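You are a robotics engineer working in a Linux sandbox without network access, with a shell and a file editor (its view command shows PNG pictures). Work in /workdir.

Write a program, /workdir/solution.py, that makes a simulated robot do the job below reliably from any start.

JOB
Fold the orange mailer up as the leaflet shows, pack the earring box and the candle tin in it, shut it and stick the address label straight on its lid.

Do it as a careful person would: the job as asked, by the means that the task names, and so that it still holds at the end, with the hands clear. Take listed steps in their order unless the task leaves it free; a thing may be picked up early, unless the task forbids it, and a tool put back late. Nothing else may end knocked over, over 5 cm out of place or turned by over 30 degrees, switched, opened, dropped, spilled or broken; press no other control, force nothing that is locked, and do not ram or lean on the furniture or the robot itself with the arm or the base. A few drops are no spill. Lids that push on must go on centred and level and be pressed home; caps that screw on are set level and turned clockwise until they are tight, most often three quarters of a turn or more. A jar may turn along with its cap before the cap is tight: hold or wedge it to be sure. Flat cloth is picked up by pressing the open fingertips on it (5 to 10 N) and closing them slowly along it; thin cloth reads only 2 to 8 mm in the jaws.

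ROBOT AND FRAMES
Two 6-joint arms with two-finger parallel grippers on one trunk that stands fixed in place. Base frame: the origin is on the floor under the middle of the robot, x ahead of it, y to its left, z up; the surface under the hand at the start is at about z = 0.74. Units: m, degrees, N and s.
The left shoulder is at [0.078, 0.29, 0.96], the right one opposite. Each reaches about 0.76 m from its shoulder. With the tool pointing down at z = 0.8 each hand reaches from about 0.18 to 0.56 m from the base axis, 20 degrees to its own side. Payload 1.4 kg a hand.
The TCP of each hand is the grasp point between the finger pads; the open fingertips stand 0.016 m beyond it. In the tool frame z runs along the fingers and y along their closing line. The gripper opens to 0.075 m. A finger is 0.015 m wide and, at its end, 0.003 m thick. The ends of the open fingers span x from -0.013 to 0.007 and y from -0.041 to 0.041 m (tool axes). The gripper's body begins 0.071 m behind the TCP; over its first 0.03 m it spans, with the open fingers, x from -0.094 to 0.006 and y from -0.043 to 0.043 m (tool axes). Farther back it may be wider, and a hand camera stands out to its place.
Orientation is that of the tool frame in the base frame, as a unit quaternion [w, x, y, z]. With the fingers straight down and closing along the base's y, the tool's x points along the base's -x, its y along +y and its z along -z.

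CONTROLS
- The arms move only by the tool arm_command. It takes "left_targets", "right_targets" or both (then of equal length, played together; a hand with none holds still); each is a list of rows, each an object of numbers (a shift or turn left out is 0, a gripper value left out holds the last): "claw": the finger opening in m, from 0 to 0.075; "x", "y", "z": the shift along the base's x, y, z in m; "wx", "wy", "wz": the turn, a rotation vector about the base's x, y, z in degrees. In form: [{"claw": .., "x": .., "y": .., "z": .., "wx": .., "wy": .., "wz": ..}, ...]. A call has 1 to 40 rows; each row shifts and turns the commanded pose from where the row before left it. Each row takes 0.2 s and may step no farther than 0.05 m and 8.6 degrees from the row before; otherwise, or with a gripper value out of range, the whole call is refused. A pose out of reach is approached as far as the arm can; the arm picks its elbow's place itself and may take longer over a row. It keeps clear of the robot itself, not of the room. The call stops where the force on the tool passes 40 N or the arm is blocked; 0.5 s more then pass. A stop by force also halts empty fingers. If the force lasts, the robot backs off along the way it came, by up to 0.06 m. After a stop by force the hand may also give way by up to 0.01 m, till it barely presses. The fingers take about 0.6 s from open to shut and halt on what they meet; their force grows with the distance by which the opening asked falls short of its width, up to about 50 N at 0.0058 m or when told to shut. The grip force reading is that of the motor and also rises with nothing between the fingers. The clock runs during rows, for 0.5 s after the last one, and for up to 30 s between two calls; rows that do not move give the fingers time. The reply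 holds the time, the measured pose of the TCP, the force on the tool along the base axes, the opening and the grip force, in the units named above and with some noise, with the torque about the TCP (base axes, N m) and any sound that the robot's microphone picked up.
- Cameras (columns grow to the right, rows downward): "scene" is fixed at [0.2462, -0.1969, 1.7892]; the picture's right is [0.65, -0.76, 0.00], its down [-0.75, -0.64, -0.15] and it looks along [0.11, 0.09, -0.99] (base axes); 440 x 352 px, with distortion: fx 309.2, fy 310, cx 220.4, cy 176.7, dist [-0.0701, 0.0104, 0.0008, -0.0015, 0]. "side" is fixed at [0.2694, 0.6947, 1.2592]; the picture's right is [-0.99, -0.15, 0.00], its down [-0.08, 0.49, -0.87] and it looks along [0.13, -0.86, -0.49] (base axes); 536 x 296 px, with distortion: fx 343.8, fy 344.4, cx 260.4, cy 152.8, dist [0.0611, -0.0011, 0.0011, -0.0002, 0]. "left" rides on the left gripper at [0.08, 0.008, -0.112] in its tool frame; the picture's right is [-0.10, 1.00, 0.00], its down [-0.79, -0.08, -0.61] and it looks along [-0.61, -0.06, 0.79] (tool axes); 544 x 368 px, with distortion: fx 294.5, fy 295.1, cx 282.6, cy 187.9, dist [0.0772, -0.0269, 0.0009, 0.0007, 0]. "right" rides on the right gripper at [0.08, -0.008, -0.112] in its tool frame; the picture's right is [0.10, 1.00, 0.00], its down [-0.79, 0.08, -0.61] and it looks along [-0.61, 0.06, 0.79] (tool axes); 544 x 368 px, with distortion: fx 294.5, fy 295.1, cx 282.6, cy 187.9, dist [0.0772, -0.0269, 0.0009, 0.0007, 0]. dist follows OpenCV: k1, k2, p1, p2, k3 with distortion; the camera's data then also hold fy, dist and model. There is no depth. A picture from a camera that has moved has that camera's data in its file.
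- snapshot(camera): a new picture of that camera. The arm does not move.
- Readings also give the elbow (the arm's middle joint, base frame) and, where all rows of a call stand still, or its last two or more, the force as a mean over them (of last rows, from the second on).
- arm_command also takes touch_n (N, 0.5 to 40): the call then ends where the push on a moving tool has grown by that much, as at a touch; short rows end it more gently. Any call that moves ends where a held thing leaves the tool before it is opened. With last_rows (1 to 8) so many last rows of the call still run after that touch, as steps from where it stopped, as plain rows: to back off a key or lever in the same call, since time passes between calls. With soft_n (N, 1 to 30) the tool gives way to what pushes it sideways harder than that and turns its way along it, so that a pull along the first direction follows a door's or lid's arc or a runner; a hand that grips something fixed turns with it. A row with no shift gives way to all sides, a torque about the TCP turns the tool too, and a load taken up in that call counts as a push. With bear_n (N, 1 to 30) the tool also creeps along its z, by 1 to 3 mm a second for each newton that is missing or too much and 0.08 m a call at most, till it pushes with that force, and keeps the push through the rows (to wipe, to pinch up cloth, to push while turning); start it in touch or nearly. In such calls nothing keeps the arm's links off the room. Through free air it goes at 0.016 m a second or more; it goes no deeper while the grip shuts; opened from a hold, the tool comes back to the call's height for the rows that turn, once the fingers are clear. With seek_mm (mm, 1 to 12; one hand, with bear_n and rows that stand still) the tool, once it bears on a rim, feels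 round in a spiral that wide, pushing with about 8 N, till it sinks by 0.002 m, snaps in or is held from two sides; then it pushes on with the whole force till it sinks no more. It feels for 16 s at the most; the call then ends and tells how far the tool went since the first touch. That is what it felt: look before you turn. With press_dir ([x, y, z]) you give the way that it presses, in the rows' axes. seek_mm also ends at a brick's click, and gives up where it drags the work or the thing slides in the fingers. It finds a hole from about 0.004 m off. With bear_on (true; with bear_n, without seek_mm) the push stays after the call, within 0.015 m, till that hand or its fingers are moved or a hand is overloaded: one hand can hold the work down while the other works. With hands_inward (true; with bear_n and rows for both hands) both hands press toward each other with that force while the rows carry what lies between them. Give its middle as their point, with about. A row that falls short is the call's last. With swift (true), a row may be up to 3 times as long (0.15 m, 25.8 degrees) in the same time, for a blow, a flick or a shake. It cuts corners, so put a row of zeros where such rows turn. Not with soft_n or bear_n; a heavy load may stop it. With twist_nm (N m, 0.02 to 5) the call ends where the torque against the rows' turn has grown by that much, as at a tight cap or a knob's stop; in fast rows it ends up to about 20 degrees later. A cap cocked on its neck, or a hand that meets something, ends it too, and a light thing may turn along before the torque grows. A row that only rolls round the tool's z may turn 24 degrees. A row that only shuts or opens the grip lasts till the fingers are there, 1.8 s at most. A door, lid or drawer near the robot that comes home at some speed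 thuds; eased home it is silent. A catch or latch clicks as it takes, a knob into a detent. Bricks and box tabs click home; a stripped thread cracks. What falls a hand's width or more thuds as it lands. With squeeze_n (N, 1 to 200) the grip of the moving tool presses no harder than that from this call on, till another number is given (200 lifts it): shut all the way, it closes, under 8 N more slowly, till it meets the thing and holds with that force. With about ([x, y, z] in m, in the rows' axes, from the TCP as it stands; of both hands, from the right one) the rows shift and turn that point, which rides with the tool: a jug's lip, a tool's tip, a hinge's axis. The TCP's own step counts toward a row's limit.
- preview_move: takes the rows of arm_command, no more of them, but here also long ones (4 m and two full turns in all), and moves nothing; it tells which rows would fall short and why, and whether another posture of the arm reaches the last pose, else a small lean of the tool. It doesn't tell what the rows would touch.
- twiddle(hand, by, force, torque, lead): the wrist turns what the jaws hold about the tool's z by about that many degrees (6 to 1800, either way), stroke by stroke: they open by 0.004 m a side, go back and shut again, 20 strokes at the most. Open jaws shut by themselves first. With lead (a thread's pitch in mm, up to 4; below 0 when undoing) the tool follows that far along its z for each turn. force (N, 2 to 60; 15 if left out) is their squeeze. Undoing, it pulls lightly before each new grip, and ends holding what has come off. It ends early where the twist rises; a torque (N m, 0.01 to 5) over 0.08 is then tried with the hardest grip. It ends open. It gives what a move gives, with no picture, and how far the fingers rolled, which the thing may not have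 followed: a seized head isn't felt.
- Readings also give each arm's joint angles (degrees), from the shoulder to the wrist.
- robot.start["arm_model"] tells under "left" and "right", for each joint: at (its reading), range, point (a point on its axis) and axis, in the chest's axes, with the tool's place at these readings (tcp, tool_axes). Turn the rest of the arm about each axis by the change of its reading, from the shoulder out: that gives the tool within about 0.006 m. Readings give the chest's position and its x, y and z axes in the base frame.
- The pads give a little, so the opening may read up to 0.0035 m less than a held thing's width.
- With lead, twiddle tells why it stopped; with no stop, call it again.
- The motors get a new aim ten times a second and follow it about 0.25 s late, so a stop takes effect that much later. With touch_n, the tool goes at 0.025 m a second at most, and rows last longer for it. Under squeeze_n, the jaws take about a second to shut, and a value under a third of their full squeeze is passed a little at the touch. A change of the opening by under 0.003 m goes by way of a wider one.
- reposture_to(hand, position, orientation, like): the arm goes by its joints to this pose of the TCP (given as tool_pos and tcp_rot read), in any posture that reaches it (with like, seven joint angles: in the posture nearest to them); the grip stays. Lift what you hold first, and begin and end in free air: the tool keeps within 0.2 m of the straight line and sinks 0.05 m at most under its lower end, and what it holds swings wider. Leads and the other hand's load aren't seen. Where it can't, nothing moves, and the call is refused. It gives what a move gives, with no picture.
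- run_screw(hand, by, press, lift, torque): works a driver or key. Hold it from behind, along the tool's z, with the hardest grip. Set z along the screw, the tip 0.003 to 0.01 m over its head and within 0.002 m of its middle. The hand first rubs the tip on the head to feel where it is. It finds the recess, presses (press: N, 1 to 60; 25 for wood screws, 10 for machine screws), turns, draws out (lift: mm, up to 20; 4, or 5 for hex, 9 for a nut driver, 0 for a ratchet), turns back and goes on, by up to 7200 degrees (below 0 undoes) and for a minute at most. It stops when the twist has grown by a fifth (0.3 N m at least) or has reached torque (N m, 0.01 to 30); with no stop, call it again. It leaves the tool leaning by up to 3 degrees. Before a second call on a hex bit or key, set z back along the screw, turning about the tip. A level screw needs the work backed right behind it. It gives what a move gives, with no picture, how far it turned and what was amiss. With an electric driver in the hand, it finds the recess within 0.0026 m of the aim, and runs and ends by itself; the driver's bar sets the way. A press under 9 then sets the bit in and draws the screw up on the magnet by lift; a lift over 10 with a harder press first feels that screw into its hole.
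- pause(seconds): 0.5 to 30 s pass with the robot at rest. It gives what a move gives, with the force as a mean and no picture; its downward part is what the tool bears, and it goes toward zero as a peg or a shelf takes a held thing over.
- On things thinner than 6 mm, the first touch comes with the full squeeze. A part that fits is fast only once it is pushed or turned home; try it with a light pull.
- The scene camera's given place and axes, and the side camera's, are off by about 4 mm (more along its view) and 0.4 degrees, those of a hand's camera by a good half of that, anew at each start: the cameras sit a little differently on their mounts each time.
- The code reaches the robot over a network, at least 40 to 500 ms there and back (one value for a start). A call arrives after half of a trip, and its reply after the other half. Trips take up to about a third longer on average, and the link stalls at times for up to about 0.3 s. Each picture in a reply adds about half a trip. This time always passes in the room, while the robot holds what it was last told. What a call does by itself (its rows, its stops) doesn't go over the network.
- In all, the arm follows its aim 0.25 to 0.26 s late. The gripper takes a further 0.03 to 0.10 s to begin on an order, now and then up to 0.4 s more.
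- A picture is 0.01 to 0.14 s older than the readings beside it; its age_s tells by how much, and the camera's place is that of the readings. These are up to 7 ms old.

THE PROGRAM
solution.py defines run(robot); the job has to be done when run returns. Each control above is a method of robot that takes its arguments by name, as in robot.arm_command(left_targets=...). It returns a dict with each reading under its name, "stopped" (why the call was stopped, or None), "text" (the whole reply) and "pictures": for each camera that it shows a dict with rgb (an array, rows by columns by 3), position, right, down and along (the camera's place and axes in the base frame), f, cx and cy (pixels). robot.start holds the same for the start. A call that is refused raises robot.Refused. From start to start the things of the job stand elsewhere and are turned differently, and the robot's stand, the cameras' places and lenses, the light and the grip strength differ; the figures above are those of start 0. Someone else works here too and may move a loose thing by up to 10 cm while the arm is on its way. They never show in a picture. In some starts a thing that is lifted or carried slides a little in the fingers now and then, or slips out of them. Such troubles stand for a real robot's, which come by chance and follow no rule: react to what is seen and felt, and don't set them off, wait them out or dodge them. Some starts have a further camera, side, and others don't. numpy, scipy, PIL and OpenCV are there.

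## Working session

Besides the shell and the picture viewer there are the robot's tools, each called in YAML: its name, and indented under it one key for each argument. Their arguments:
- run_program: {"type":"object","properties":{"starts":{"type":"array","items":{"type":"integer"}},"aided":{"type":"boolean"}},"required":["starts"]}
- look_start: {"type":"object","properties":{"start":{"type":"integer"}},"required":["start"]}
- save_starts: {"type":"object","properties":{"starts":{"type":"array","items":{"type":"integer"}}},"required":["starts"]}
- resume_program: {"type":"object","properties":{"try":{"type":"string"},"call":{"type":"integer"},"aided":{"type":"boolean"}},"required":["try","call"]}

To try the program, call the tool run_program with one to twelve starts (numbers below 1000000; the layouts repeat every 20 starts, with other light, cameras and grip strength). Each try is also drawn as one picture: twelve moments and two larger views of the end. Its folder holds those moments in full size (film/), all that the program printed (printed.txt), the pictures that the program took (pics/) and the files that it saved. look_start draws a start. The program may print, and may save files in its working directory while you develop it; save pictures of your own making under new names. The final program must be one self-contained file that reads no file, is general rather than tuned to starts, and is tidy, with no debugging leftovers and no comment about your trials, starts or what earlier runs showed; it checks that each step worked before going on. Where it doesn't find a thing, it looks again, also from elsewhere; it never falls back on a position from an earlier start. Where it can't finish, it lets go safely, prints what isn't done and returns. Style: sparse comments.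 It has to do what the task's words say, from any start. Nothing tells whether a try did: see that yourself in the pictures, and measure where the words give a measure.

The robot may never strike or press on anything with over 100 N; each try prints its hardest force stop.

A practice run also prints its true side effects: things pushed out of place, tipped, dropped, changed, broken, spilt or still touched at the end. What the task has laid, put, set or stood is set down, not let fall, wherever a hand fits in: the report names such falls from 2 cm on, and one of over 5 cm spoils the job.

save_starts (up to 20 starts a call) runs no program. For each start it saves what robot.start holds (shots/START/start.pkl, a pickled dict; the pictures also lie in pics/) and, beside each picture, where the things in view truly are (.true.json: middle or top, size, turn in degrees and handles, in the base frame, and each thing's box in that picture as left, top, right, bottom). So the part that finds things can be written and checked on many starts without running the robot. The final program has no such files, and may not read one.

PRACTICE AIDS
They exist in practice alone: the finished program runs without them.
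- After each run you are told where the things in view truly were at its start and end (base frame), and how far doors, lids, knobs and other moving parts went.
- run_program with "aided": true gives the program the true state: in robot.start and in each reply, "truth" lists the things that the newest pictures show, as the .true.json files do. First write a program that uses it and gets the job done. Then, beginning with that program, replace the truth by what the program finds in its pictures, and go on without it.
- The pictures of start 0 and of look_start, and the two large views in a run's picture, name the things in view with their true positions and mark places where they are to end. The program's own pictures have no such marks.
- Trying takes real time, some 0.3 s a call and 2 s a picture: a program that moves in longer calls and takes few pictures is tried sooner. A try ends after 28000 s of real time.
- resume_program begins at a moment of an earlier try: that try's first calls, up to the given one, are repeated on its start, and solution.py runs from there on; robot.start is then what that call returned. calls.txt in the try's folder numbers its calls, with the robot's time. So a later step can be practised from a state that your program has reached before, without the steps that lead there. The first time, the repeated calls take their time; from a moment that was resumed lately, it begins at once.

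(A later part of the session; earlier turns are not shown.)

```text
truly, at the end (base frame, m): orange mailer middle [0.401, 0.018, 0.741], turned -71.0 degrees; earring box middle [0.405, -0.011, 0.751], turned -161.0 degrees; orange mailer inside top [0.405, 0.019, 0.743], turned -71.0 degrees; candle tin middle [0.385, 0.045, 0.751], turned 16.0 degrees; address label middle [0.406, 0.006, 0.799], turned -71.0 degrees; orange mailer left wall top middle [0.374, 0.093, 0.799], turned to 92.8 degrees (shut 90.0, open 0.0); orange mailer left front ear middle [0.346, 0.083, 0.77], turned to 89.4 degrees (shut 90.0, open 0.0); orange mailer left outer wall middle [0.373, 0.096, 0.771], turned to 89.5 degrees (shut 90.0, open 0.0); orange mailer left inner wall middle [0.376, 0.09, 0.771], turned to 86.5 degrees (shut 90.0, open 0.0); orange mailer left lid wing middle [0.379, 0.083, 0.776], turned to 99.3 degrees (shut 90.0, open 0.0); orange mailer left back ear middle [0.401, 0.103, 0.769], turned to 89.5 degrees (shut 90.0, open 0.0); orange mailer right front ear middle [0.399, -0.068, 0.77], turned to 89.4 degrees (shut 90.0, open 0.0); orange mailer right wall top middle [0.427, -0.058, 0.799], turned to 93.9 degrees (shut 90.0, open 0.0); orange mailer front wall middle [0.352, 0.0, 0.77], turned to 88.8 degrees (shut 90.0, open 0.0); orange mailer tuck flap middle [0.355, 0.001, 0.769], turned to 88.2 degrees (shut 90.0, open 0.0); orange mailer lid middle [0.401, 0.018, 0.797], turned to 91.3 degrees (shut 90.0, open 0.0)
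truly, parts that move: orange mailer tuck flap turns from 90 (shut) to 0 (open) degrees: -0 at the start, -0.3 to 124.9 on the way, 88.2 at the end; orange mailer right inner wall turns from 90 (shut) to 0 (open) degrees: -0 at the start, -0 to 112.2 on the way, 85.3 at the end; orange mailer right wall top turns from 90 (shut) to 0 (open) degrees: -0 at the start, -0 to 94.6 on the way, 93.9 at the end; orange mailer lid turns from 90 (shut) to 0 (open) degrees: -0 at the start, -9 to 95.5 on the way, 91.3 at the end; orange mailer right outer wall turns from 90 (shut) to 0 (open) degrees: -0 at the start, -0 to 90.5 on the way, 89.5 at the end; orange mailer right back ear turns from 90 (shut) to 0 (open) degrees: 0 at the start, -1.2 to 153.5 on the way, 89.5 at the end; orange mailer right lid wing turns from 90 (shut) to 0 (open) degrees: 0 at the start, 0 to 172 on the way, 103.2 at the end; orange mailer left lid wing turns from 90 (shut) to 0 (open) degrees: 0 at the start, -1.5 to 166.5 on the way, 99.3 at the end
Done.

start 1036: the program ran to its end; ended at 1465 s after 705 calls; force stops 0; side effects: none; picture: runs/092_start1036/film.png
truly, at the start (base frame, m): orange mailer middle [0.362, 0.062, 0.741], turned 117.0 degrees; earring box middle [0.428, 0.333, 0.748], turned -140.0 degrees; orange mailer inside top [0.358, 0.06, 0.743], turned 117.0 degrees; candle tin middle [0.497, 0.241, 0.748], turned -52.0 degrees; address label middle [0.298, -0.234, 0.815], turned -129.0 degrees; orange mailer left lid wing middle [0.261, -0.093, 0.741], turned to 0.0 degrees (shut 90.0, open 0.0); orange mailer lid middle [0.219, -0.01, 0.741], turned to -0.0 degrees (shut 90.0, open 0.0); orange mailer back wall middle [0.29, 0.026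, 0.741], turned to -0.0 degrees (shut 90.0, open 0.0); orange mailer left back ear middle [0.337, -0.065, 0.741], turned to 0.0 degrees (shut 90.0, open 0.0); orange mailer tuck flap middle [0.152, -0.044, 0.741], turned to -0.0 degrees (shut 90.0, open 0.0); orange mailer left outer wall middle [0.413, -0.039, 0.741], turned to -0.0 degrees (shut 90.0, open 0.0); orange mailer right lid wing middle [0.177, 0.073, 0.741], turned to 0.0 degrees (shut 90.0, open 0.0); orange mailer right inner wall middle [0.282, 0.219, 0.741], turned to -0.0 degrees (shut 90.0, open 0.0); orange mailer left wall top middle [0.427, -0.067, 0.741], turned to -0.0 degrees (shut 90.0, open 0.0); orange mailer right back ear middle [0.245, 0.118, 0.741], turned to 0.0 degrees (shut 90.0, open 0.0); orange mailer right front ear middle [0.386, 0.189, 0.741], turned to -0.0 degrees (shut 90.0, open 0.0)
truly, at the end (base frame, m): orange mailer middle [0.424, 0.027, 0.741], turned -76.0 degrees; earring box middle [0.425, -0.002, 0.751], turned -167.0 degrees; orange mailer inside top [0.428, 0.028, 0.743], turned -76.0 degrees; candle tin middle [0.404, 0.055, 0.751], turned -17.0 degrees; address label middle [0.432, 0.017, 0.799], turned -77.0 degrees; label feeder middle [0.333, -0.262, 0.777], turned -129.0 degrees; orange mailer left wall top middle [0.405, 0.105, 0.799], turned to 91.9 degrees (shut 90.0, open 0.0); orange mailer left front ear middle [0.377, 0.098, 0.769], turned to 89.4 degrees (shut 90.0, open 0.0); orange mailer left outer wall middle [0.405, 0.108, 0.771], turned to 89.5 degrees (shut 90.0, open 0.0); orange mailer left inner wall middle [0.406, 0.101, 0.771], turned to 87.3 degrees (shut 90.0, open 0.0); orange mailer left lid wing middle [0.409, 0.094, 0.776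], turned to 99.1 degrees (shut 90.0, open 0.0); orange mailer left back ear middle [0.433, 0.111, 0.769], turned to 89.4 degrees (shut 90.0, open 0.0); orange mailer front wall middle [0.374, 0.014, 0.77], turned to 89.3 degrees (shut 90.0, open 0.0); orange mailer tuck flap middle [0.377, 0.015, 0.769], turned to 87.9 degrees (shut 90.0, open 0.0); orange mailer right front ear middle [0.415, -0.058, 0.769], turned to 89.4 degrees (shut 90.0, open 0.0); orange mailer lid middle [0.425, 0.027, 0.797], turned to 91.6 degrees (shut 90.0, open 0.0)
truly, parts that move: orange mailer left lid wing turns from 90 (shut) to 0 (open) degrees: 0 at the start, -0.2 to 165.9 on the way, 99.1 at the end; orange mailer lid turns from 90 (shut) to 0 (open) degrees: -0 at the start, -7.5 to 97.3 on the way, 91.6 at the end; orange mailer back wall turns from 90 (shut) to 0 (open) degrees: -0 at the start, -0 to 139.4 on the way, 91 at the end; orange mailer left back ear turns from 90 (shut) to 0 (open) degrees: 0 at the start, -2.9 to 155.7 on the way, 89.4 at the end; orange mailer tuck flap turns from 90 (shut) to 0 (open) degrees: -0 at the start, -0.1 to 120.1 on the way, 87.9 at the end; orange mailer left outer wall turns from 90 (shut) to 0 (open) degrees: -0 at the start, -0 to 90.5 on the way, 89.5 at the end; orange mailer right lid wing turns from 90 (shut) to 0 (open) degrees: 0 at the start, 0 to 172 on the way, 102.9 at the end; orange mailer right inner wall turns from 90 (shut) to 0 (open) degrees: -0 at the start, -0 to 109.7 on the way, 88 at the end
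a hand has met something on its way
Done.

start 1037: the program ran to its end; ended at 1147 s after 659 calls; force stops 0; side effects: none; picture: runs/092_start1037/film.png
truly, at the start (base frame, m): orange mailer middle [0.376, -0.01, 0.741], turned -97.0 degrees; earring box middle [0.351, 0.301, 0.748], turned -130.0 degrees; orange mailer inside top [0.38, -0.011, 0.743], turned -97.0 degrees; candle tin middle [0.451, 0.268, 0.748], turned -139.0 degrees; address label middle [0.388, -0.325, 0.815], turned -88.0 degrees; orange mailer right front ear middle [0.285, -0.102, 0.741], turned to -0.0 degrees (shut 90.0, open 0.0); orange mailer right outer wall middle [0.362, -0.122, 0.741], turned to -0.0 degrees (shut 90.0, open 0.0); orange mailer right wall top middle [0.358, -0.154, 0.741], turned to -0.0 degrees (shut 90.0, open 0.0); orange mailer right inner wall middle [0.354, -0.185, 0.741], turned to -0.0 degrees (shut 90.0, open 0.0); orange mailer front wall middle [0.296, 0.0, 0.741], turned to 0.0 degrees (shut 90.0, open 0.0); orange mailer right back ear middle [0.442, -0.121, 0.741], turned to 0.0 degrees (shut 90.0, open 0.0); chimney middle [0.409, 0.505, 0.76], turned -90.0 degrees; chimney middle [0.409, 0.555, 0.76], turned -90.0 degrees; orange mailer back wall middle [0.456, -0.02, 0.741], turned to -0.0 degrees (shut 90.0, open 0.0); roof bat middle [0.467, 0.525, 0.775], turned -90.0 degrees; label feeder middle [0.433, -0.323, 0.777], turned -88.0 degrees
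truly, at the end (base frame, m): orange mailer middle [0.408, 0.014, 0.741], turned -70.0 degrees; earring box middle [0.41, -0.018, 0.751], turned -160.0 degrees; orange mailer inside top [0.412, 0.015, 0.743], turned -70.0 degrees; candle tin middle [0.39, 0.038, 0.751], turned -119.0 degrees; address label middle [0.416, 0.003, 0.799], turned -70.0 degrees; orange mailer left wall top middle [0.381, 0.089, 0.799], turned to 91.4 degrees (shut 90.0, open 0.0); orange mailer left front ear middle [0.353, 0.079, 0.77], turned to 89.4 degrees (shut 90.0, open 0.0); orange mailer left outer wall middle [0.38, 0.092, 0.771], turned to 89.5 degrees (shut 90.0, open 0.0); orange mailer left inner wall middle [0.382, 0.086, 0.771], turned to 87.8 degrees (shut 90.0, open 0.0); orange mailer left lid wing middle [0.386, 0.079, 0.776], turned to 99.3 degrees (shut 90.0, open 0.0); orange mailer left back ear middle [0.408, 0.099, 0.769], turned to 89.5 degrees (shut 90.0, open 0.0); label feeder middle [0.433, -0.323, 0.777], turned -88.0 degrees; orange mailer right front ear middle [0.407, -0.072, 0.77], turned to 89.4 degrees (shut 90.0, open 0.0); orange mailer front wall middle [0.359, -0.004, 0.77], turned to 88.7 degrees (shut 90.0, open 0.0); orange mailer tuck flap middle [0.362, -0.003, 0.769], turned to 88.2 degrees (shut 90.0, open 0.0); orange mailer right wall top middle [0.435, -0.062, 0.799], turned to 91.7 degrees (shut 90.0, open 0.0)
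truly, parts that move: orange mailer right front ear turns from 90 (shut) to 0 (open) degrees: -0 at the start, -0 to 163.1 on the way, 89.4 at the end; orange mailer right outer wall turns from 90 (shut) to 0 (open) degrees: -0 at the start, -0.2 to 90.5 on the way, 89.5 at the end; orange mailer right wall top turns from 90 (shut) to 0 (open) degrees: -0 at the start, -0 to 94.3 on the way, 91.7 at the end; orange mailer right inner wall turns from 90 (shut) to 0 (open) degrees: -0 at the start, -0 to 109.4 on the way, 87.6 at the end; orange mailer front wall turns from 90 (shut) to 0 (open) degrees: 0 at the start, 0 to 105.3 on the way, 88.7 at the end; orange mailer right back ear turns from 90 (shut) to 0 (open) degrees: 0 at the start, -4.5 to 152.1 on the way, 89.5 at the end; orange mailer back wall turns from 90 (shut) to 0 (open) degrees: -0 at the start, -0 to 138.1 on the way, 91.3 at the end; orange mailer left front ear turns from 90 (shut) to 0 (open) degrees: -0 at the start, -0 to 160.8 on the way, 89.4 at the end
Done.

start 1038: the program ran to its end; ended at 1173 s after 643 calls; force stops 0; side effects: none; picture: runs/092_start1038/film.png
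truly, at the start (base frame, m): orange mailer middle [0.509, 0.044, 0.741], turned -155.0 degrees; earring box middle [0.462, 0.196, 0.748], turned -129.0 degrees; orange mailer inside top [0.51, 0.04, 0.743], turned -155.0 degrees; candle tin middle [0.495, 0.286, 0.748], turned -175.0 degrees; address label middle [0.524, -0.39, 0.815], turned -97.0 degrees; orange mailer right inner wall middle [0.35, -0.032, 0.741], turned to -0.0 degrees (shut 90.0, open 0.0); chimney middle [0.459, 0.455, 0.76], turned -90.0 degrees; chimney middle [0.459, 0.505, 0.76], turned -90.0 degrees; orange mailer right wall top middle [0.378, -0.019, 0.741], turned to -0.0 degrees (shut 90.0, open 0.0); gravestone middle [0.459, 0.57, 0.766], turned -90.0 degrees; orange mailer right outer wall middle [0.407, -0.005, 0.741], turned to -0.0 degrees (shut 90.0, open 0.0); roof bat middle [0.517, 0.475, 0.775], turned -90.0 degrees; orange mailer right back ear middle [0.45, -0.072, 0.741], turned to 0.0 degrees (shut 90.0, open 0.0); dead tree middle [0.517, 0.56, 0.778], turned -90.0 degrees; orange mailer right front ear middle [0.382, 0.071, 0.741], turned to -0.0 degrees (shut 90.0, open 0.0); post holder middle [0.517, 0.515, 0.747], turned -90.0 degrees
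truly, at the end (base frame, m): orange mailer middle [0.442, 0.024, 0.741], turned -81.0 degrees; earring box middle [0.442, -0.004, 0.751], turned -171.0 degrees; orange mailer inside top [0.446, 0.025, 0.743], turned -81.0 degrees; candle tin middle [0.429, 0.054, 0.751], turned -163.0 degrees; address label middle [0.449, 0.012, 0.799], turned -80.0 degrees; orange mailer left front ear middle [0.4, 0.098, 0.77], turned to 89.4 degrees (shut 90.0, open 0.0); orange mailer left wall top middle [0.43, 0.103, 0.799], turned to 93.2 degrees (shut 90.0, open 0.0); orange mailer left outer wall middle [0.429, 0.106, 0.771], turned to 89.5 degrees (shut 90.0, open 0.0); orange mailer left inner wall middle [0.43, 0.099, 0.771], turned to 86.1 degrees (shut 90.0, open 0.0); orange mailer left lid wing middle [0.432, 0.091, 0.776], turned to 100.9 degrees (shut 90.0, open 0.0); orange mailer right front ear middle [0.426, -0.06, 0.77], turned to 89.4 degrees (shut 90.0, open 0.0); orange mailer front wall middle [0.391, 0.016, 0.77], turned to 88.9 degrees (shut 90.0, open 0.0); orange mailer tuck flap middle [0.394, 0.016, 0.769], turned to 88.2 degrees (shut 90.0, open 0.0); orange mailer right wall top middle [0.455, -0.055, 0.799], turned to 93.0 degrees (shut 90.0, open 0.0); orange mailer left back ear middle [0.458, 0.108, 0.769], turned to 89.5 degrees (shut 90.0, open 0.0); orange mailer lid middle [0.443, 0.024, 0.797], turned to 91.3 degrees (shut 90.0, open 0.0)
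truly, parts that move: orange mailer right inner wall turns from 90 (shut) to 0 (open) degrees: -0 at the start, -0 to 110.9 on the way, 86.2 at the end; orange mailer right wall top turns from 90 (shut) to 0 (open) degrees: -0 at the start, -0 to 94.9 on the way, 93 at the end; orange mailer right outer wall turns from 90 (shut) to 0 (open) degrees: -0 at the start, -0.2 to 90.4 on the way, 89.5 at the end; orange mailer right back ear turns from 90 (shut) to 0 (open) degrees: 0 at the start, -0.8 to 154.1 on the way, 89.5 at the end; orange mailer right front ear turns from 90 (shut) to 0 (open) degrees: -0 at the start, -0 to 161.7 on the way, 89.4 at the end; orange mailer right lid wing turns from 90 (shut) to 0 (open) degrees: 0 at the start, 0 to 172 on the way, 103.1 at the end; orange mailer back wall turns from 90 (shut) to 0 (open) degrees: -0 at the start, -0 to 138.2 on the way, 91.3 at the end; orange mailer front wall turns from 90 (shut) to 0 (open) degrees: 0 at the start, 0 to 105.5 on the way, 88.9 at the end
the earring box is not between the fingers
Done.

start 1039: the program ran to its end; ended at 1205 s after 645 calls; force stops 0; side effects: none; picture: runs/092_start1039/film.png
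truly, at the start (base frame, m): orange mailer middle [0.467, 0.064, 0.741], turned 93.0 degrees; earring box middle [0.345, 0.287, 0.748], turned -114.0 degrees; orange mailer inside top [0.463, 0.064, 0.743], turned 93.0 degrees; candle tin middle [0.44, 0.401, 0.748], turned -119.0 degrees; address label middle [0.467, -0.214, 0.815], turned -97.0 degrees; orange mailer right lid wing middle [0.303, 0.149, 0.741], turned to 0.0 degrees (shut 90.0, open 0.0); orange mailer right back ear middle [0.383, 0.163, 0.741], turned to 0.0 degrees (shut 90.0, open 0.0); orange mailer left lid wing middle [0.312, -0.037, 0.741], turned to 0.0 degrees (shut 90.0, open 0.0); orange mailer right inner wall middle [0.458, 0.24, 0.741], turned to -0.0 degrees (shut 90.0, open 0.0); orange mailer right wall top middle [0.46, 0.209, 0.741], turned to -0.0 degrees (shut 90.0, open 0.0); orange mailer tuck flap middle [0.233, 0.053, 0.741], turned to -0.0 degrees (shut 90.0, open 0.0); orange mailer right outer wall middle [0.462, 0.177, 0.741], turned to -0.0 degrees (shut 90.0, open 0.0); orange mailer lid middle [0.308, 0.056, 0.741], turned to -0.0 degrees (shut 90.0, open 0.0); orange mailer left back ear middle [0.393, -0.042, 0.741], turned to 0.0 degrees (shut 90.0, open 0.0); orange mailer back wall middle [0.387, 0.06, 0.741], turned to -0.0 degrees (shut 90.0, open 0.0); orange mailer right front ear middle [0.541, 0.17, 0.741], turned to -0.0 degrees (shut 90.0, open 0.0)
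truly, at the end (base frame, m): orange mailer middle [0.413, 0.021, 0.741], turned -79.0 degrees; earring box middle [0.41, -0.007, 0.751], turned -170.0 degrees; orange mailer inside top [0.417, 0.022, 0.743], turned -79.0 degrees; candle tin middle [0.402, 0.05, 0.751], turned -122.0 degrees; address label middle [0.424, 0.011, 0.799], turned -79.0 degrees; orange mailer left front ear middle [0.369, 0.094, 0.77], turned to 89.4 degrees (shut 90.0, open 0.0); orange mailer left wall top middle [0.398, 0.1, 0.799], turned to 93.1 degrees (shut 90.0, open 0.0); orange mailer left outer wall middle [0.397, 0.103, 0.771], turned to 89.5 degrees (shut 90.0, open 0.0); orange mailer left inner wall middle [0.399, 0.096, 0.771], turned to 86.2 degrees (shut 90.0, open 0.0); orange mailer left lid wing middle [0.401, 0.087, 0.777], turned to 102.6 degrees (shut 90.0, open 0.0); orange mailer left back ear middle [0.426, 0.105, 0.769], turned to 89.5 degrees (shut 90.0, open 0.0); orange mailer right front ear middle [0.399, -0.063, 0.77], turned to 89.4 degrees (shut 90.0, open 0.0); orange mailer front wall middle [0.362, 0.011, 0.77], turned to 88.8 degrees (shut 90.0, open 0.0); orange mailer tuck flap middle [0.365, 0.012, 0.769], turned to 88.2 degrees (shut 90.0, open 0.0); orange mailer right wall top middle [0.428, -0.058, 0.799], turned to 93.0 degrees (shut 90.0, open 0.0); orange mailer lid middle [0.413, 0.021, 0.797], turned to 91.3 degrees (shut 90.0, open 0.0)
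truly, parts that move: orange mailer right lid wing turns from 90 (shut) to 0 (open) degrees: 0 at the start, 0 to 172 on the way, 103.1 at the end; orange mailer right back ear turns from 90 (shut) to 0 (open) degrees: 0 at the start, -0.1 to 156.7 on the way, 89.5 at the end; orange mailer left lid wing turns from 90 (shut) to 0 (open) degrees: 0 at the start, -0.5 to 171.6 on the way, 102.6 at the end; orange mailer right inner wall turns from 90 (shut) to 0 (open) degrees: -0 at the start, -0.9 to 108.7 on the way, 86.3 at the end; orange mailer right wall top turns from 90 (shut) to 0 (open) degrees: -0 at the start, -0.9 to 94.3 on the way, 93 at the end; orange mailer tuck flap turns from 90 (shut) to 0 (open) degrees: -0 at the start, -0.2 to 117.6 on the way, 88.2 at the end; orange mailer right outer wall turns from 90 (shut) to 0 (open) degrees: -0 at the start, -0 to 90.4 on the way, 89.5 at the end; orange mailer lid turns from 90 (shut) to 0 (open) degrees: -0 at the start, -8.3 to 95.4 on the way, 91.3 at the end
Done.
```

```bash
cd /workdir; cat runs/092_start1033/printed.txt; tail -60 runs/092_start1033/calls.txt | cut -c1-200; ls runs/092_start1033/pics | tail -20
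```

```text
the mailer has not taken the fold
Not done: the tuck flap, the right lid wing, the left lid wing, shutting the lid, pressing the lid home, the address label, keeping the lid shut, checking the label, clearing the hands
428 742.1 s arm_command
429 742.2 s snapshot
430 744.4 s arm_command
431 745.8 s arm_command
432 747.1 s arm_command
433 748.7 s arm_command
434 749.5 s arm_command
435 749.5 s snapshot
436 749.6 s snapshot
437 752.4 s arm_command
438 754.4 s arm_command
439 755.8 s arm_command
440 757.2 s arm_command
441 758.4 s arm_command
442 759.3 s arm_command
443 760.3 s arm_command
444 761.3 s arm_command
445 762.3 s arm_command
446 763.2 s arm_command
447 764.4 s arm_command
448 780.0 s pause
449 782.3 s arm_command
450 783.7 s arm_command
451 785.3 s arm_command
452 789.6 s arm_command
453 791.4 s arm_command
454 792.5 s pause
455 792.5 s snapshot
456 792.6 s snapshot
457 792.7 s snapshot
458 798.2 s arm_command
459 798.2 s snapshot
460 800.4 s arm_command
461 801.8 s arm_command
462 803.1 s arm_command
463 804.9 s arm_command
464 805.7 s arm_command
465 805.8 s snapshot
466 805.9 s snapshot
467 807.8 s arm_command
468 809.8 s arm_command
469 811.1 s arm_command
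470 812.3 s arm_command
471 813.3 s arm_command
472 814.4 s arm_command
473 815.4 s arm_command
474 816.4 s arm_command
475 817.4 s arm_command
476 818.5 s arm_command
477 834.1 s pause
478 836.5 s arm_command
479 837.9 s arm_command
480 839.5 s arm_command
481 843.8 s arm_command
482 845.4 s arm_command
483 846.5 s pause
484 846.5 s snapshot
485 846.6 s snapshot
486 846.7 s snapshot
487 850.2 s arm_command
468_right.json
468_right.png
488_scene.json
488_scene.png
489_left.json
489_left.png
490_right.json
490_right.png
492_scene.json
492_scene.png
498_scene.json
498_scene.png
499_right.json
499_right.png
517_scene.json
517_scene.png
518_left.json
518_left.png
519_right.json
519_right.png
```

```bash
cd /workdir && sed -n 1995,2145p solution.py
```

```text
                self.packed[name] = self.centre(name)
                return
        raise Trouble(f'the {name} could not be packed')

    # ------------------------------------------------ lid

    def needed(self, way):
        """The force that a crease calls for, read from how far the fingertip lags behind this waypoint."""
        hand, push = self.roles()[0], norm(way.force)
        if self.tape is not None:
            return push
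        arm, way = self.arms[hand], self.placed(hand, way)
        missing = (way.tip - arm.tip()) @ way.force / push / arm.softness(arm.aim, way.force / push)
        return push + 0.7 * (missing + 0.2 * (push + missing))

    def fold_flap(self):
        """One hand holds the lid upright through its flat wing, the other cranks the tuck flap over."""
        def crank(e, push=0):
            R = lean(*[np.interp(e, (-20, 45, 90, 125, 155), v)
                       for v in ((-70, -70, -70, -60, -60), (60, 55, 45, 45, 45), (5, 0, -5, -25, -38))])
            return Way((25, *(polar(43, 90 + e) + polar(5, e) + (53, 162))), R, 2, 0, (0, *polar(push, 180 + e)), 70)

        (hand, holder), hold = self.roles(), Way((-42, 53, 120), tilt(90, -50), 0, speed=60)
        lid = hold.but(tip=(-42, 51.5 + 122 / np.tan(np.radians(self.state['back'] + self.state['lid'] / 2)), 120), claw=40)
        self.go(other=lid.back(105))
        self.confirm()
        self.do(other=[lid.back(30, speed=120), lid], settle=True)
        self.grips[holder] = pose_of(self.state)
        self.do(other=[lid.but(claw=0)], hold=3)
        self.pinched(holder, 'lid')
        self.do(other=[hold])
        self.expect(back=89, lid=0)
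        self.confirm(hand)
        self.go(crank(-20).but(tip=(110, 85, 240)))
        self.do([crank(-16)], settle=True)
        push = 8.5
        for e in (0, 12, 30, 48, 66, 84, 102, 120, 136):
            way = crank(e, push)
            self.do([way], [hold.but(force=way.force * [0, -1, 0], speed=70)])
            push = np.clip(self.needed(way), 6, 12) if e else push
            # a flap that is bent too far would not bind on the front wall
            R, t = place(pose_of(self.state))
            y, z = ((self.arms[hand].tip() - t) @ R)[1:] - (53, 162)
            if self.tape is None and heading((z, -y)) > 113:
                break
        self.wait(15)
        self.do([crank(a) for a in np.linspace(e - 11, 70, 3)] + [crank(70).but(tip=(120, 0, 200), speed=150)], [hold])
        self.expect(flap=79)
        self.do(other=[hold.but(claw=30)], hold=2)
        self.do(other=[hold.back(105, claw=30, speed=120)])
        self.grips = {}

    def fold_wing(self):
        """Cranks a lid wing round with the fingertip near its outer edge; the lid sways with the push."""
        def crank(e, push=0):
            way = np.clip(e - 8, -4, 62)
            x, y = polar(39, -e) + polar(np.interp(e - way, (0, 50, 95), (8, 6, 1)), 90 - e)
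            y += np.interp(e, (0, 20, 80, 135), (rest, 47, 47, 58)) if push and start < 40 else rest
            return Way((72 + x, y, np.interp(e, (100, 160), (112, 106))), lean(-way, *polar(55, -way)), 2, 0,
                       (*polar(push, -90 - e), 0), 80)

        hold = self.hold_front(36)
        rest, start = 51.5 + 115 / np.tan(np.radians(self.state['back'] + self.state['lid'] / 2)), self.angle('wing_') - 22
        self.go(crank(start).by(28, 10, 14))
        self.do([crank(start)], settle=True)
        push = 5.5
        for e in (0, 20, 40, 60, 80, 100, 120, 140, 160):
            if e > start + 12:
                self.do([crank(e - 10, push * (e > 0)), crank(e, push)])
                push = np.clip(0.92 * self.needed(crank(e, push)), 4, 8) if e > start + 32 else push
        prop = self.s > 0 or self.state['wing+'] < 101
        if prop:
            # one wing has to lean in far enough to prop the tuck flap while the lid is shut
            self.do([crank(166, push + 1.2), crank(172, push + 2.8)])
        self.wait(15)
        self.do([crank(130), crank(100), crank(70), crank(70).but(tip=(135, -25, 130), speed=150)])
        self.expect(wing_=103 if prop else 97, back=85)
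        self.leave_front(*hold)

    def shut_lid(self):
        """Swings the lid down with its corner in the V of the open fingers, which keeps the flap bent in."""
        def vee(angle, reach, claw, force=(0, 0), roll=0, speed=60):
            y, z = hinge + polar(100 - reach, 90 + angle) + polar(1.5, angle)
            return Way((0, y, z), rx(roll) @ tilt(90, 30), claw, -1, (0, *force), speed)

        (hand, holder), top = self.roles(), WALL_TOP.mirrored()
        self.go(other=top.by(z=45))
        self.confirm(holder)
        self.do(other=[top.by(z=10, speed=80)], settle=True)
        self.grips[holder] = pose_of(self.state)
        self.press_down(top, (0, 0, -15))
        hinge, start = (51.5, 1.5) + polar(57.8, self.state['back']), self.state['back'] + self.state['lid'] - 90
        corner = vee(start, 10, 36).by(y=11)
        self.go(corner.by(25, 20, 62))
        self.confirm(holder)
        self.do([corner.by(y=2, z=38, speed=100), corner.by(y=1, z=26, speed=80)], settle=True)
        self.do([corner.by(z=1, force=(0, 0, -2), speed=40), corner.by(y=-2, z=-3, force=(0, 0, -5), speed=40)])
        swing = ((0, 16, (-0.5, -7), 0), (12, 20, (0.5, -7.5), 0), (25, 23, (2, -6.5), 0), (40, 26, (2.3, -5), 10),
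                 (52, 26, (2.3, -4.2), 22), (60, 26, (2.3, -3.7), 30), (68, 26, (2, -3.2), 36))
        for way in [vee(a, reach, 26, force, roll) for a, reach, force, roll in swing if a >= min(start, 68)]:
            self.do([way])
            lag = (self.arms[hand].tip(-self.s) - self.placed(hand, way).tip) @ rz(self.state['yaw'])
            if self.tape is None and lag[1] + lag[2] > 36:
                raise Trouble('the lid does not follow the fingers')
        self.expect(lid=165 - self.state['back'], flap=100, **{'wing+': 90, 'wing-': 90})
        self.do([vee(70, 26, 50, (0, -4), 25)], hold=1)
        self.look(holder, before=dict(self.state, flap=70), loose=('lid',))
        if self.state['flap'] < 82:
            raise Trouble('the tuck flap has not gone in')
        self.do(other=[top.but(speed=60), top.by(x=-25, z=35)])
        self.grips = {}
        self.do([vee(80, 26, 56, (0, -5), 5), vee(88, 26, 56, (0, -6), -10), vee(91, 26, 56, (0, -10), -15)])
        self.wait(10)
        self.do([vee(88, 26, 56, roll=-15), vee(88, 26, 56, roll=-15).but(tip=(0, -25, 120))])
        self.expect(lid=178 - self.state['back'], flap=90)

    def square_up(self):
        """Squeezes front and back wall upright, so that the flap binds, and holds the lid down while its crease sets."""
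        press, push = Way((-22, -15, 60), tilt(-90, 35), 2), Way((42, -56, 44), tilt(20, 42), 2)
        self.go(push.by(y=-35, z=22), press.by(x=-15, z=50))
        self.confirm()
        self.do([push.by(y=-18, speed=80)], [press.by(z=24, speed=80)], settle=True)
        self.press_down(press, (0, 0, -16))
        self.do([push.but(speed=25)])
        self.do([push.by(y=2, force=(0, 6.5, 0), speed=30)], [press.by(y=-4, force=(0, -7.5, -16), speed=30)], hold=8)
        self.do([push.by(y=-6, speed=50), push.by(y=-35, z=22)], [press.by(y=-4, force=(0, -1, -14), speed=50)])
        self.wait(30)
        self.do(other=[press.by(y=-4, speed=60), press.by(y=-4, z=45, speed=100)])
        self.expect(front=89, back=90, lid=91, flap=88)

    def lid_gap(self):
        """How far the lid's front stands up over the walls, from the outline that a hand sees from low beside the mailer."""
        (R, t), gaps = place(pose_of(self.state)), []
        for hand in HANDS:
            if self.watch((300, 400), **{hand: (t + (0, 0, 60), R @ (SIDE[hand], 0, -0.3))}):
                view = self.view(hand)
                shut = dict(self.state, lid=181 - self.state['back'])
                axes, origin = place(pose_of(fit([view], shut, dict(x=8, y=8, yaw=4, front=3), (14, 9, 5, 3, 2))[0]))
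                columns = np.array([[(72 * SIDE[hand], y, z) for z in np.arange(56, 100, 0.25)] for y in (-40, 40)])
                votes = view.at(view.vote, view.project(columns @ axes.T + origin), 0)
                card = [np.r_[0, np.flatnonzero(row > 0) / 4] for row in votes]
                # the label may lie across the card in this view
                front, rear = [heights[np.argmax(np.diff(heights, append=np.inf) > 18)] for heights in card]
                if rear > 3:
                    gaps.append(max(front - rear, rear - 16))
                if gaps and gaps[-1] < 2:
                    break
        return min(gaps, default=100 * np.sin(np.radians(178 - self.state['back'] - self.state['lid'])))

    # ------------------------------------------------ label
```

```bash
cd /workdir && sed -n 2270,2392p solution.py; sed -n 1120,1175p solution.py
```

```text
        pose, drop = max((hug(view, -view.orange / 0.15, block(56, 76, 60), expected)
                          for view in map(self.view, HANDS)), key=second)
        return wrap(pose[2] - expected[2]) if drop > 0.45 else None

    # ------------------------------------------------ order of work

    def attempt(self, stage, plans, done, then=(), tries=4):
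        """Carries out a stage until the pictures show that it has worked."""
        while tries > 0:
            if self.state['on_back'] and plans is not SIDEWAYS:
                self.raise_front()
            before, moved = None, False
            try:
                self.arrange([stage, *then], plans)
                before = self.state
                stage()
            except Trouble as trouble:
                self.doubt = before
                self.recover(trouble)
                moved = isinstance(trouble, Moved)
                if before and not moved:
                    self.state = posed(self.rehearse(self.s, stage, state=before)[1], pose_of(self.state))
            self.inspect(before)
            if before and not moved and done():
                return
            tries -= 0.4 if moved else 1
        if not done():
            raise Trouble('the mailer has not taken the fold')

    def prepare(self):
        self.survey()
        for name in GOODS:
            self.fetch(name, -40)

    def raise_back(self):
        self.attempt(self.lift_base, SIDEWAYS, lambda: self.state['back'] > 35, (self.crease_back, self.fold_front), 6)

    def set_back(self):
        self.attempt(self.crease_back, SIDEWAYS, lambda: self.state['back'] > 75)

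    def raise_front(self):
        self.attempt(self.fold_front, SIDEWAYS, lambda: self.state['front'] > 42 and not self.state['on_back'])

    def turn_ears(self, s):
        self.attempt(self.fold_ears, [(s, FACING)], lambda: min(self.angle('back_ear_'), self.angle('front_ear_')) > 62)

    def raise_side(self, s):
        self.attempt(self.roll_side, [(s, FACING)], lambda: s in self.locked or self.angle('outer_') > 80)

    def lock_side(self, s):
        for _ in range(3):
            self.attempt(self.seat_side, [(s, FACING)], lambda: True)
            if s in self.locked:
                return
            self.raise_side(s)
        raise Trouble('the side wall has not clicked home')

    def bend_flap(self):
        self.attempt(self.fold_flap, [(1, FACING), (-1, FACING)], lambda: self.state['flap'] > 62)

    def bend_wing(self, s):
        self.attempt(self.fold_wing, [(s, FACING)], lambda: self.angle('wing_') > 89)

    def close(self):
        def then():
            side, self.s = self.s, 1
            self.square_up()
            self.lay_label(self.label_grips()[0])
            self.s = side

        for failures in range(4):
            for s, name in ((1, 'wing+'), (-1, 'wing-')):
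                if self.state['lid'] < 25 and (self.state[name] < 88 or failures and self.state[name] < 99):
                    self.bend_wing(s)
            self.attempt(self.shut_lid, [(-1, FACING), (1, FACING)], lambda: True, [then])
            if self.state['back'] + self.state['lid'] > 160:
                return
        raise Trouble('the lid has not shut')

    def square(self):
        for allowed in (2.5, 4, 5, 6):
            self.attempt(self.square_up, [(1, FACING), (-1, FACING)], lambda: True)
            if self.lid_gap() < allowed:
                return
        raise Trouble('the lid does not stay shut')

    def keep_shut(self):
        if self.lid_gap() > 2.5:
            self.square()

    def check_label(self):
        self.inspect()
        skew = self.label_skew()
        if skew is None or abs(skew) > 8:
            raise Trouble('the label is not seen lying straight on the lid')

    def chores(self):
        sides = (('right', 1), ('left', -1))
        return [('finding the things', self.prepare), ('raising the back wall', self.raise_back),
                ('creasing the back wall', self.set_back), ('the front wall', self.raise_front),
                *[(f'the {name} ears', partial(self.turn_ears, s)) for name, s in sides],
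                *[(f'the {name} side wall', partial(self.raise_side, s)) for name, s in sides],
                *[(f'locking the {name} side wall', partial(self.lock_side, s)) for name, s in sides],
                *[(f'packing the {name}', partial(self.pack, name)) for name in GOODS],
                ('the tuck flap', self.bend_flap), *[(f'the {name} lid wing', partial(self.bend_wing, s)) for name, s in sides],
                ('shutting the lid', self.close), ('pressing the lid home', self.square),
                ('the address label', self.stick_label), ('keeping the lid shut', self.keep_shut),
                ('checking the label', self.check_label), ('clearing the hands', partial(self.park, *HANDS))]


def run(robot):
    job = Job(robot)
    chores = job.chores()
    try:
        while chores:
            chores[0][1]()
            del chores[0]
        print('Done.')
    except Trouble as trouble:
        job.recover(trouble)
        print('Not done:', ', '.join(name for name, _ in chores))
        with suppress(Trouble):
            job.park(*HANDS)

    def do(self, work=None, other=None, **options):
        paths = {h: [self.placed(h, w) for w in ways] for h, ways in zip(self.roles(), (work, other)) if ways}
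        if self.tape is None:
            return self.play_ways(paths, **options)
        for leg in range(max(map(len, paths.values()))):
            self.tape.append({h: ways[min(leg, len(ways) - 1)] for h, ways in paths.items()})

    def pinched(self, hand, what):
        if self.tape is None and self.arms[hand].opening < 1:
            raise Trouble(f'the {what} is not between the fingers')

    def recover(self, trouble):
        """Backs the hands out along their fingers, the one that holds the mailer last, after setting down what they carry."""
        print(trouble)
        order = sorted(HANDS, key=lambda hand: hand in self.grips)
        self.tape, self.grips, clear = None, {}, self.clearance()
        for hand in order:
            arm = self.arms[hand]
            try:
                if arm.lost:
                    self.anchor(arm)
                here = Way(arm.tip(), arm.forward(arm.q)[1], arm.claw, speed=60)
                if arm.load and not arm.load['width']:
                    # the label would cling to an opened finger, so it is kept
                    self.move({hand: [here.by(z=max(110 - here.tip[2], 10))]})
                    continue
                if arm.load and not arm.dropped():
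                    self.move({hand: [here.but(tip=(*here.tip[:2], 4), speed=25)]}, touch_n=8)
                    here = here.but(tip=arm.tip())
                elif clear(arm.body()) > 15 and not arm.push.any():
                    arm.load = None
                    continue
                arm.load, here = None, here.but(claw=min(arm.opening + 26, 75) if arm.opening > 4 or arm.claw < 1 else arm.claw)
                self.move({hand: [here]}, hold=3)
                self.move({hand: [here.back(25).by(z=np.clip(80 - here.tip[2], 15, 60)),
                                  here.back(40).by(z=max(95 - here.tip[2], 20))]}, squeeze_n=200)
            except Trouble as further:
                print(further)

    def wait(self, seconds):
        if self.tape is None:
            self.call('pause', seconds=seconds)

    def expect(self, **angles):
        """Notes the creases' new angles; a name that ends in _ means the working hand's side."""
        self.state = {**self.state, **{self.crease(n): a for n, a in angles.items()}}
        if self.tape is not None:
            self.tape.append({'card': shape(self.state)})

    def crease(self, name):
        return name[:-1].replace('_', ' ') + '-+'[self.s > 0] if name.endswith('_') else name

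    def angle(self, name):
        return self.state[self.crease(name)]
```

View /workdir/runs/092_start1033/film.png

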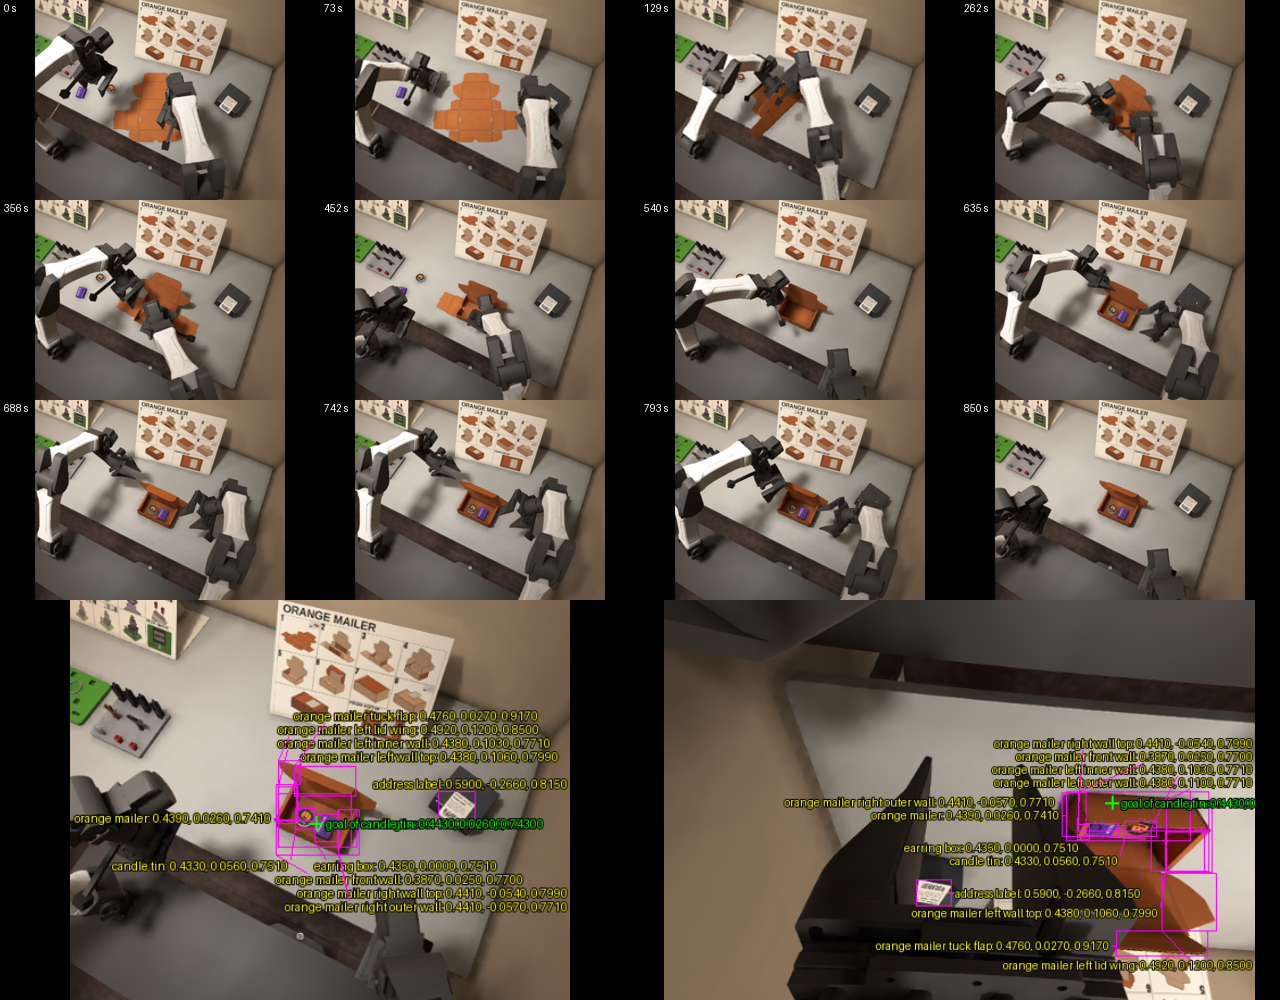

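```bash
cd /workdir && sed -n 345,430p runs/092_start1033/calls.txt | cut -c1-60 | paste - - - ; ls runs/092_start1033/pics | grep png | tail -36 | paste - - - - - -; cat dev/build.py; cat dev/mp.py; cat dev/lg.sh
```

```text
345 594.4 s snapshot	346 595.7 s arm_command	347 597.3 s arm_command
348 598.7 s arm_command	349 600.1 s arm_command	350 603.7 s arm_command
351 604.6 s arm_command	352 607.4 s arm_command	353 608.4 s arm_command
354 609.4 s arm_command	355 610.7 s arm_command	356 612.1 s arm_command
357 613.7 s arm_command	358 615.0 s arm_command	359 616.6 s arm_command
360 619.3 s arm_command	361 620.0 s arm_command	362 621.1 s pause
363 621.2 s snapshot	364 621.3 s snapshot	365 621.4 s snapshot
366 621.9 s snapshot	367 627.5 s arm_command	368 627.5 s snapshot
369 629.7 s arm_command	370 631.1 s arm_command	371 632.5 s arm_command
372 634.0 s arm_command	373 634.8 s arm_command	374 634.9 s snapshot
375 634.9 s snapshot	376 636.9 s arm_command	377 638.8 s arm_command
378 640.2 s arm_command	379 641.8 s arm_command	380 642.9 s arm_command
381 643.9 s arm_command	382 644.9 s arm_command	383 645.9 s arm_command
384 646.9 s arm_command	385 648.0 s arm_command	386 649.2 s arm_command
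387 650.6 s arm_command	388 651.8 s arm_command	389 667.3 s pause
390 671.1 s arm_command	391 672.5 s arm_command	392 674.1 s arm_command
393 678.5 s arm_command	394 680.9 s arm_command	395 681.9 s pause
396 682.0 s snapshot	397 682.1 s snapshot	398 682.2 s snapshot
399 687.6 s arm_command	400 687.7 s snapshot	401 689.8 s arm_command
402 691.2 s arm_command	403 692.6 s arm_command	404 694.4 s arm_command
405 695.1 s arm_command	406 695.2 s snapshot	407 695.3 s snapshot
408 698.0 s arm_command	409 700.0 s arm_command	410 701.3 s arm_command
411 702.7 s arm_command	412 703.9 s arm_command	413 704.9 s arm_command
414 705.8 s arm_command	415 706.8 s arm_command	416 707.8 s arm_command
417 708.8 s arm_command	418 710.0 s arm_command	419 725.6 s pause
420 728.0 s arm_command	421 729.4 s arm_command	422 730.9 s arm_command
423 735.2 s arm_command	424 736.2 s pause	425 736.3 s snapshot
426 736.4 s snapshot	427 736.5 s snapshot	428 742.1 s arm_command
429 742.2 s snapshot	430 744.4 s arm_command	
345_left.png	346_right.png	349_left.png	368_scene.png	369_left.png	370_right.png
371_left.png	374_left.png	393_scene.png	394_left.png	395_right.png	396_left.png
398_scene.png	404_scene.png	405_right.png	427_scene.png	428_left.png	429_right.png
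431_scene.png	437_scene.png	438_right.png	457_scene.png	458_left.png	459_right.png
461_scene.png	467_scene.png	468_right.png	488_scene.png	489_left.png	490_right.png
492_scene.png	498_scene.png	499_right.png	517_scene.png	518_left.png	519_right.png
"""build.py            -> plain solution.py
build.py LAST [RESUME] -> with the logging wrapper; RESUME e.g. "('056',3)" or "{17:('056',3)}" """
import re,sys
out=[]
for n in ('core','card','vision','hands','plan','task'):
    s=open(f'/workdir/src/{n}.py').read()
    s=re.sub(r'^from (core|card|vision|hands|plan) import \*\n+','',s,flags=re.M)
    out.append(s.rstrip('\n')+'\n')
s='\n\n'.join(out)
if len(sys.argv)>1: s+='\n\nLAST=%s; RESUME=%s\n'%(sys.argv[1],sys.argv[2] if len(sys.argv)>2 else None)+open('/workdir/dev/wrap.py').read()
open('/workdir/solution.py','w').write(s); compile(s,'s','exec'); print(s.count('\n'),'lines')
import sys; sys.path.insert(0,'/workdir/dev')
import tools,glob,cv2,numpy as np
from PIL import Image
out=sys.argv[1]; cols=int(sys.argv[2]); sc=float(sys.argv[3]); ims=[]
for a in sys.argv[4:]:
    run,ns=a.split(':')
    for n in ns.split(','):
        f=glob.glob(f'/workdir/runs/{run}/pics/{int(n):03d}_*.png')[0]
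        im=np.array(Image.open(f).convert('RGB')); cv2.putText(im,run[-4:]+' '+f.split('/')[-1][:-4],(5,18),0,0.6,(255,255,0),2); ims.append(im)
tools.montage(ims,cols,'/workdir/v/'+out+'.png',sc)
# sh dev/lg.sh RUNDIR FROM TO : compact log of chores FROM..TO-1
awk "/^== $2 /{p=1} /^== $3 /{p=0} p" runs/$1/log.txt | sed 's/o+90 t+90 i+90 f+9. b+..//; s/o-90 t-90 i-90 f-9. b-..//; s/ | cpu.*//; s/ [fbo][+-]\(89\|90\)//g' | cut -c1-170
```

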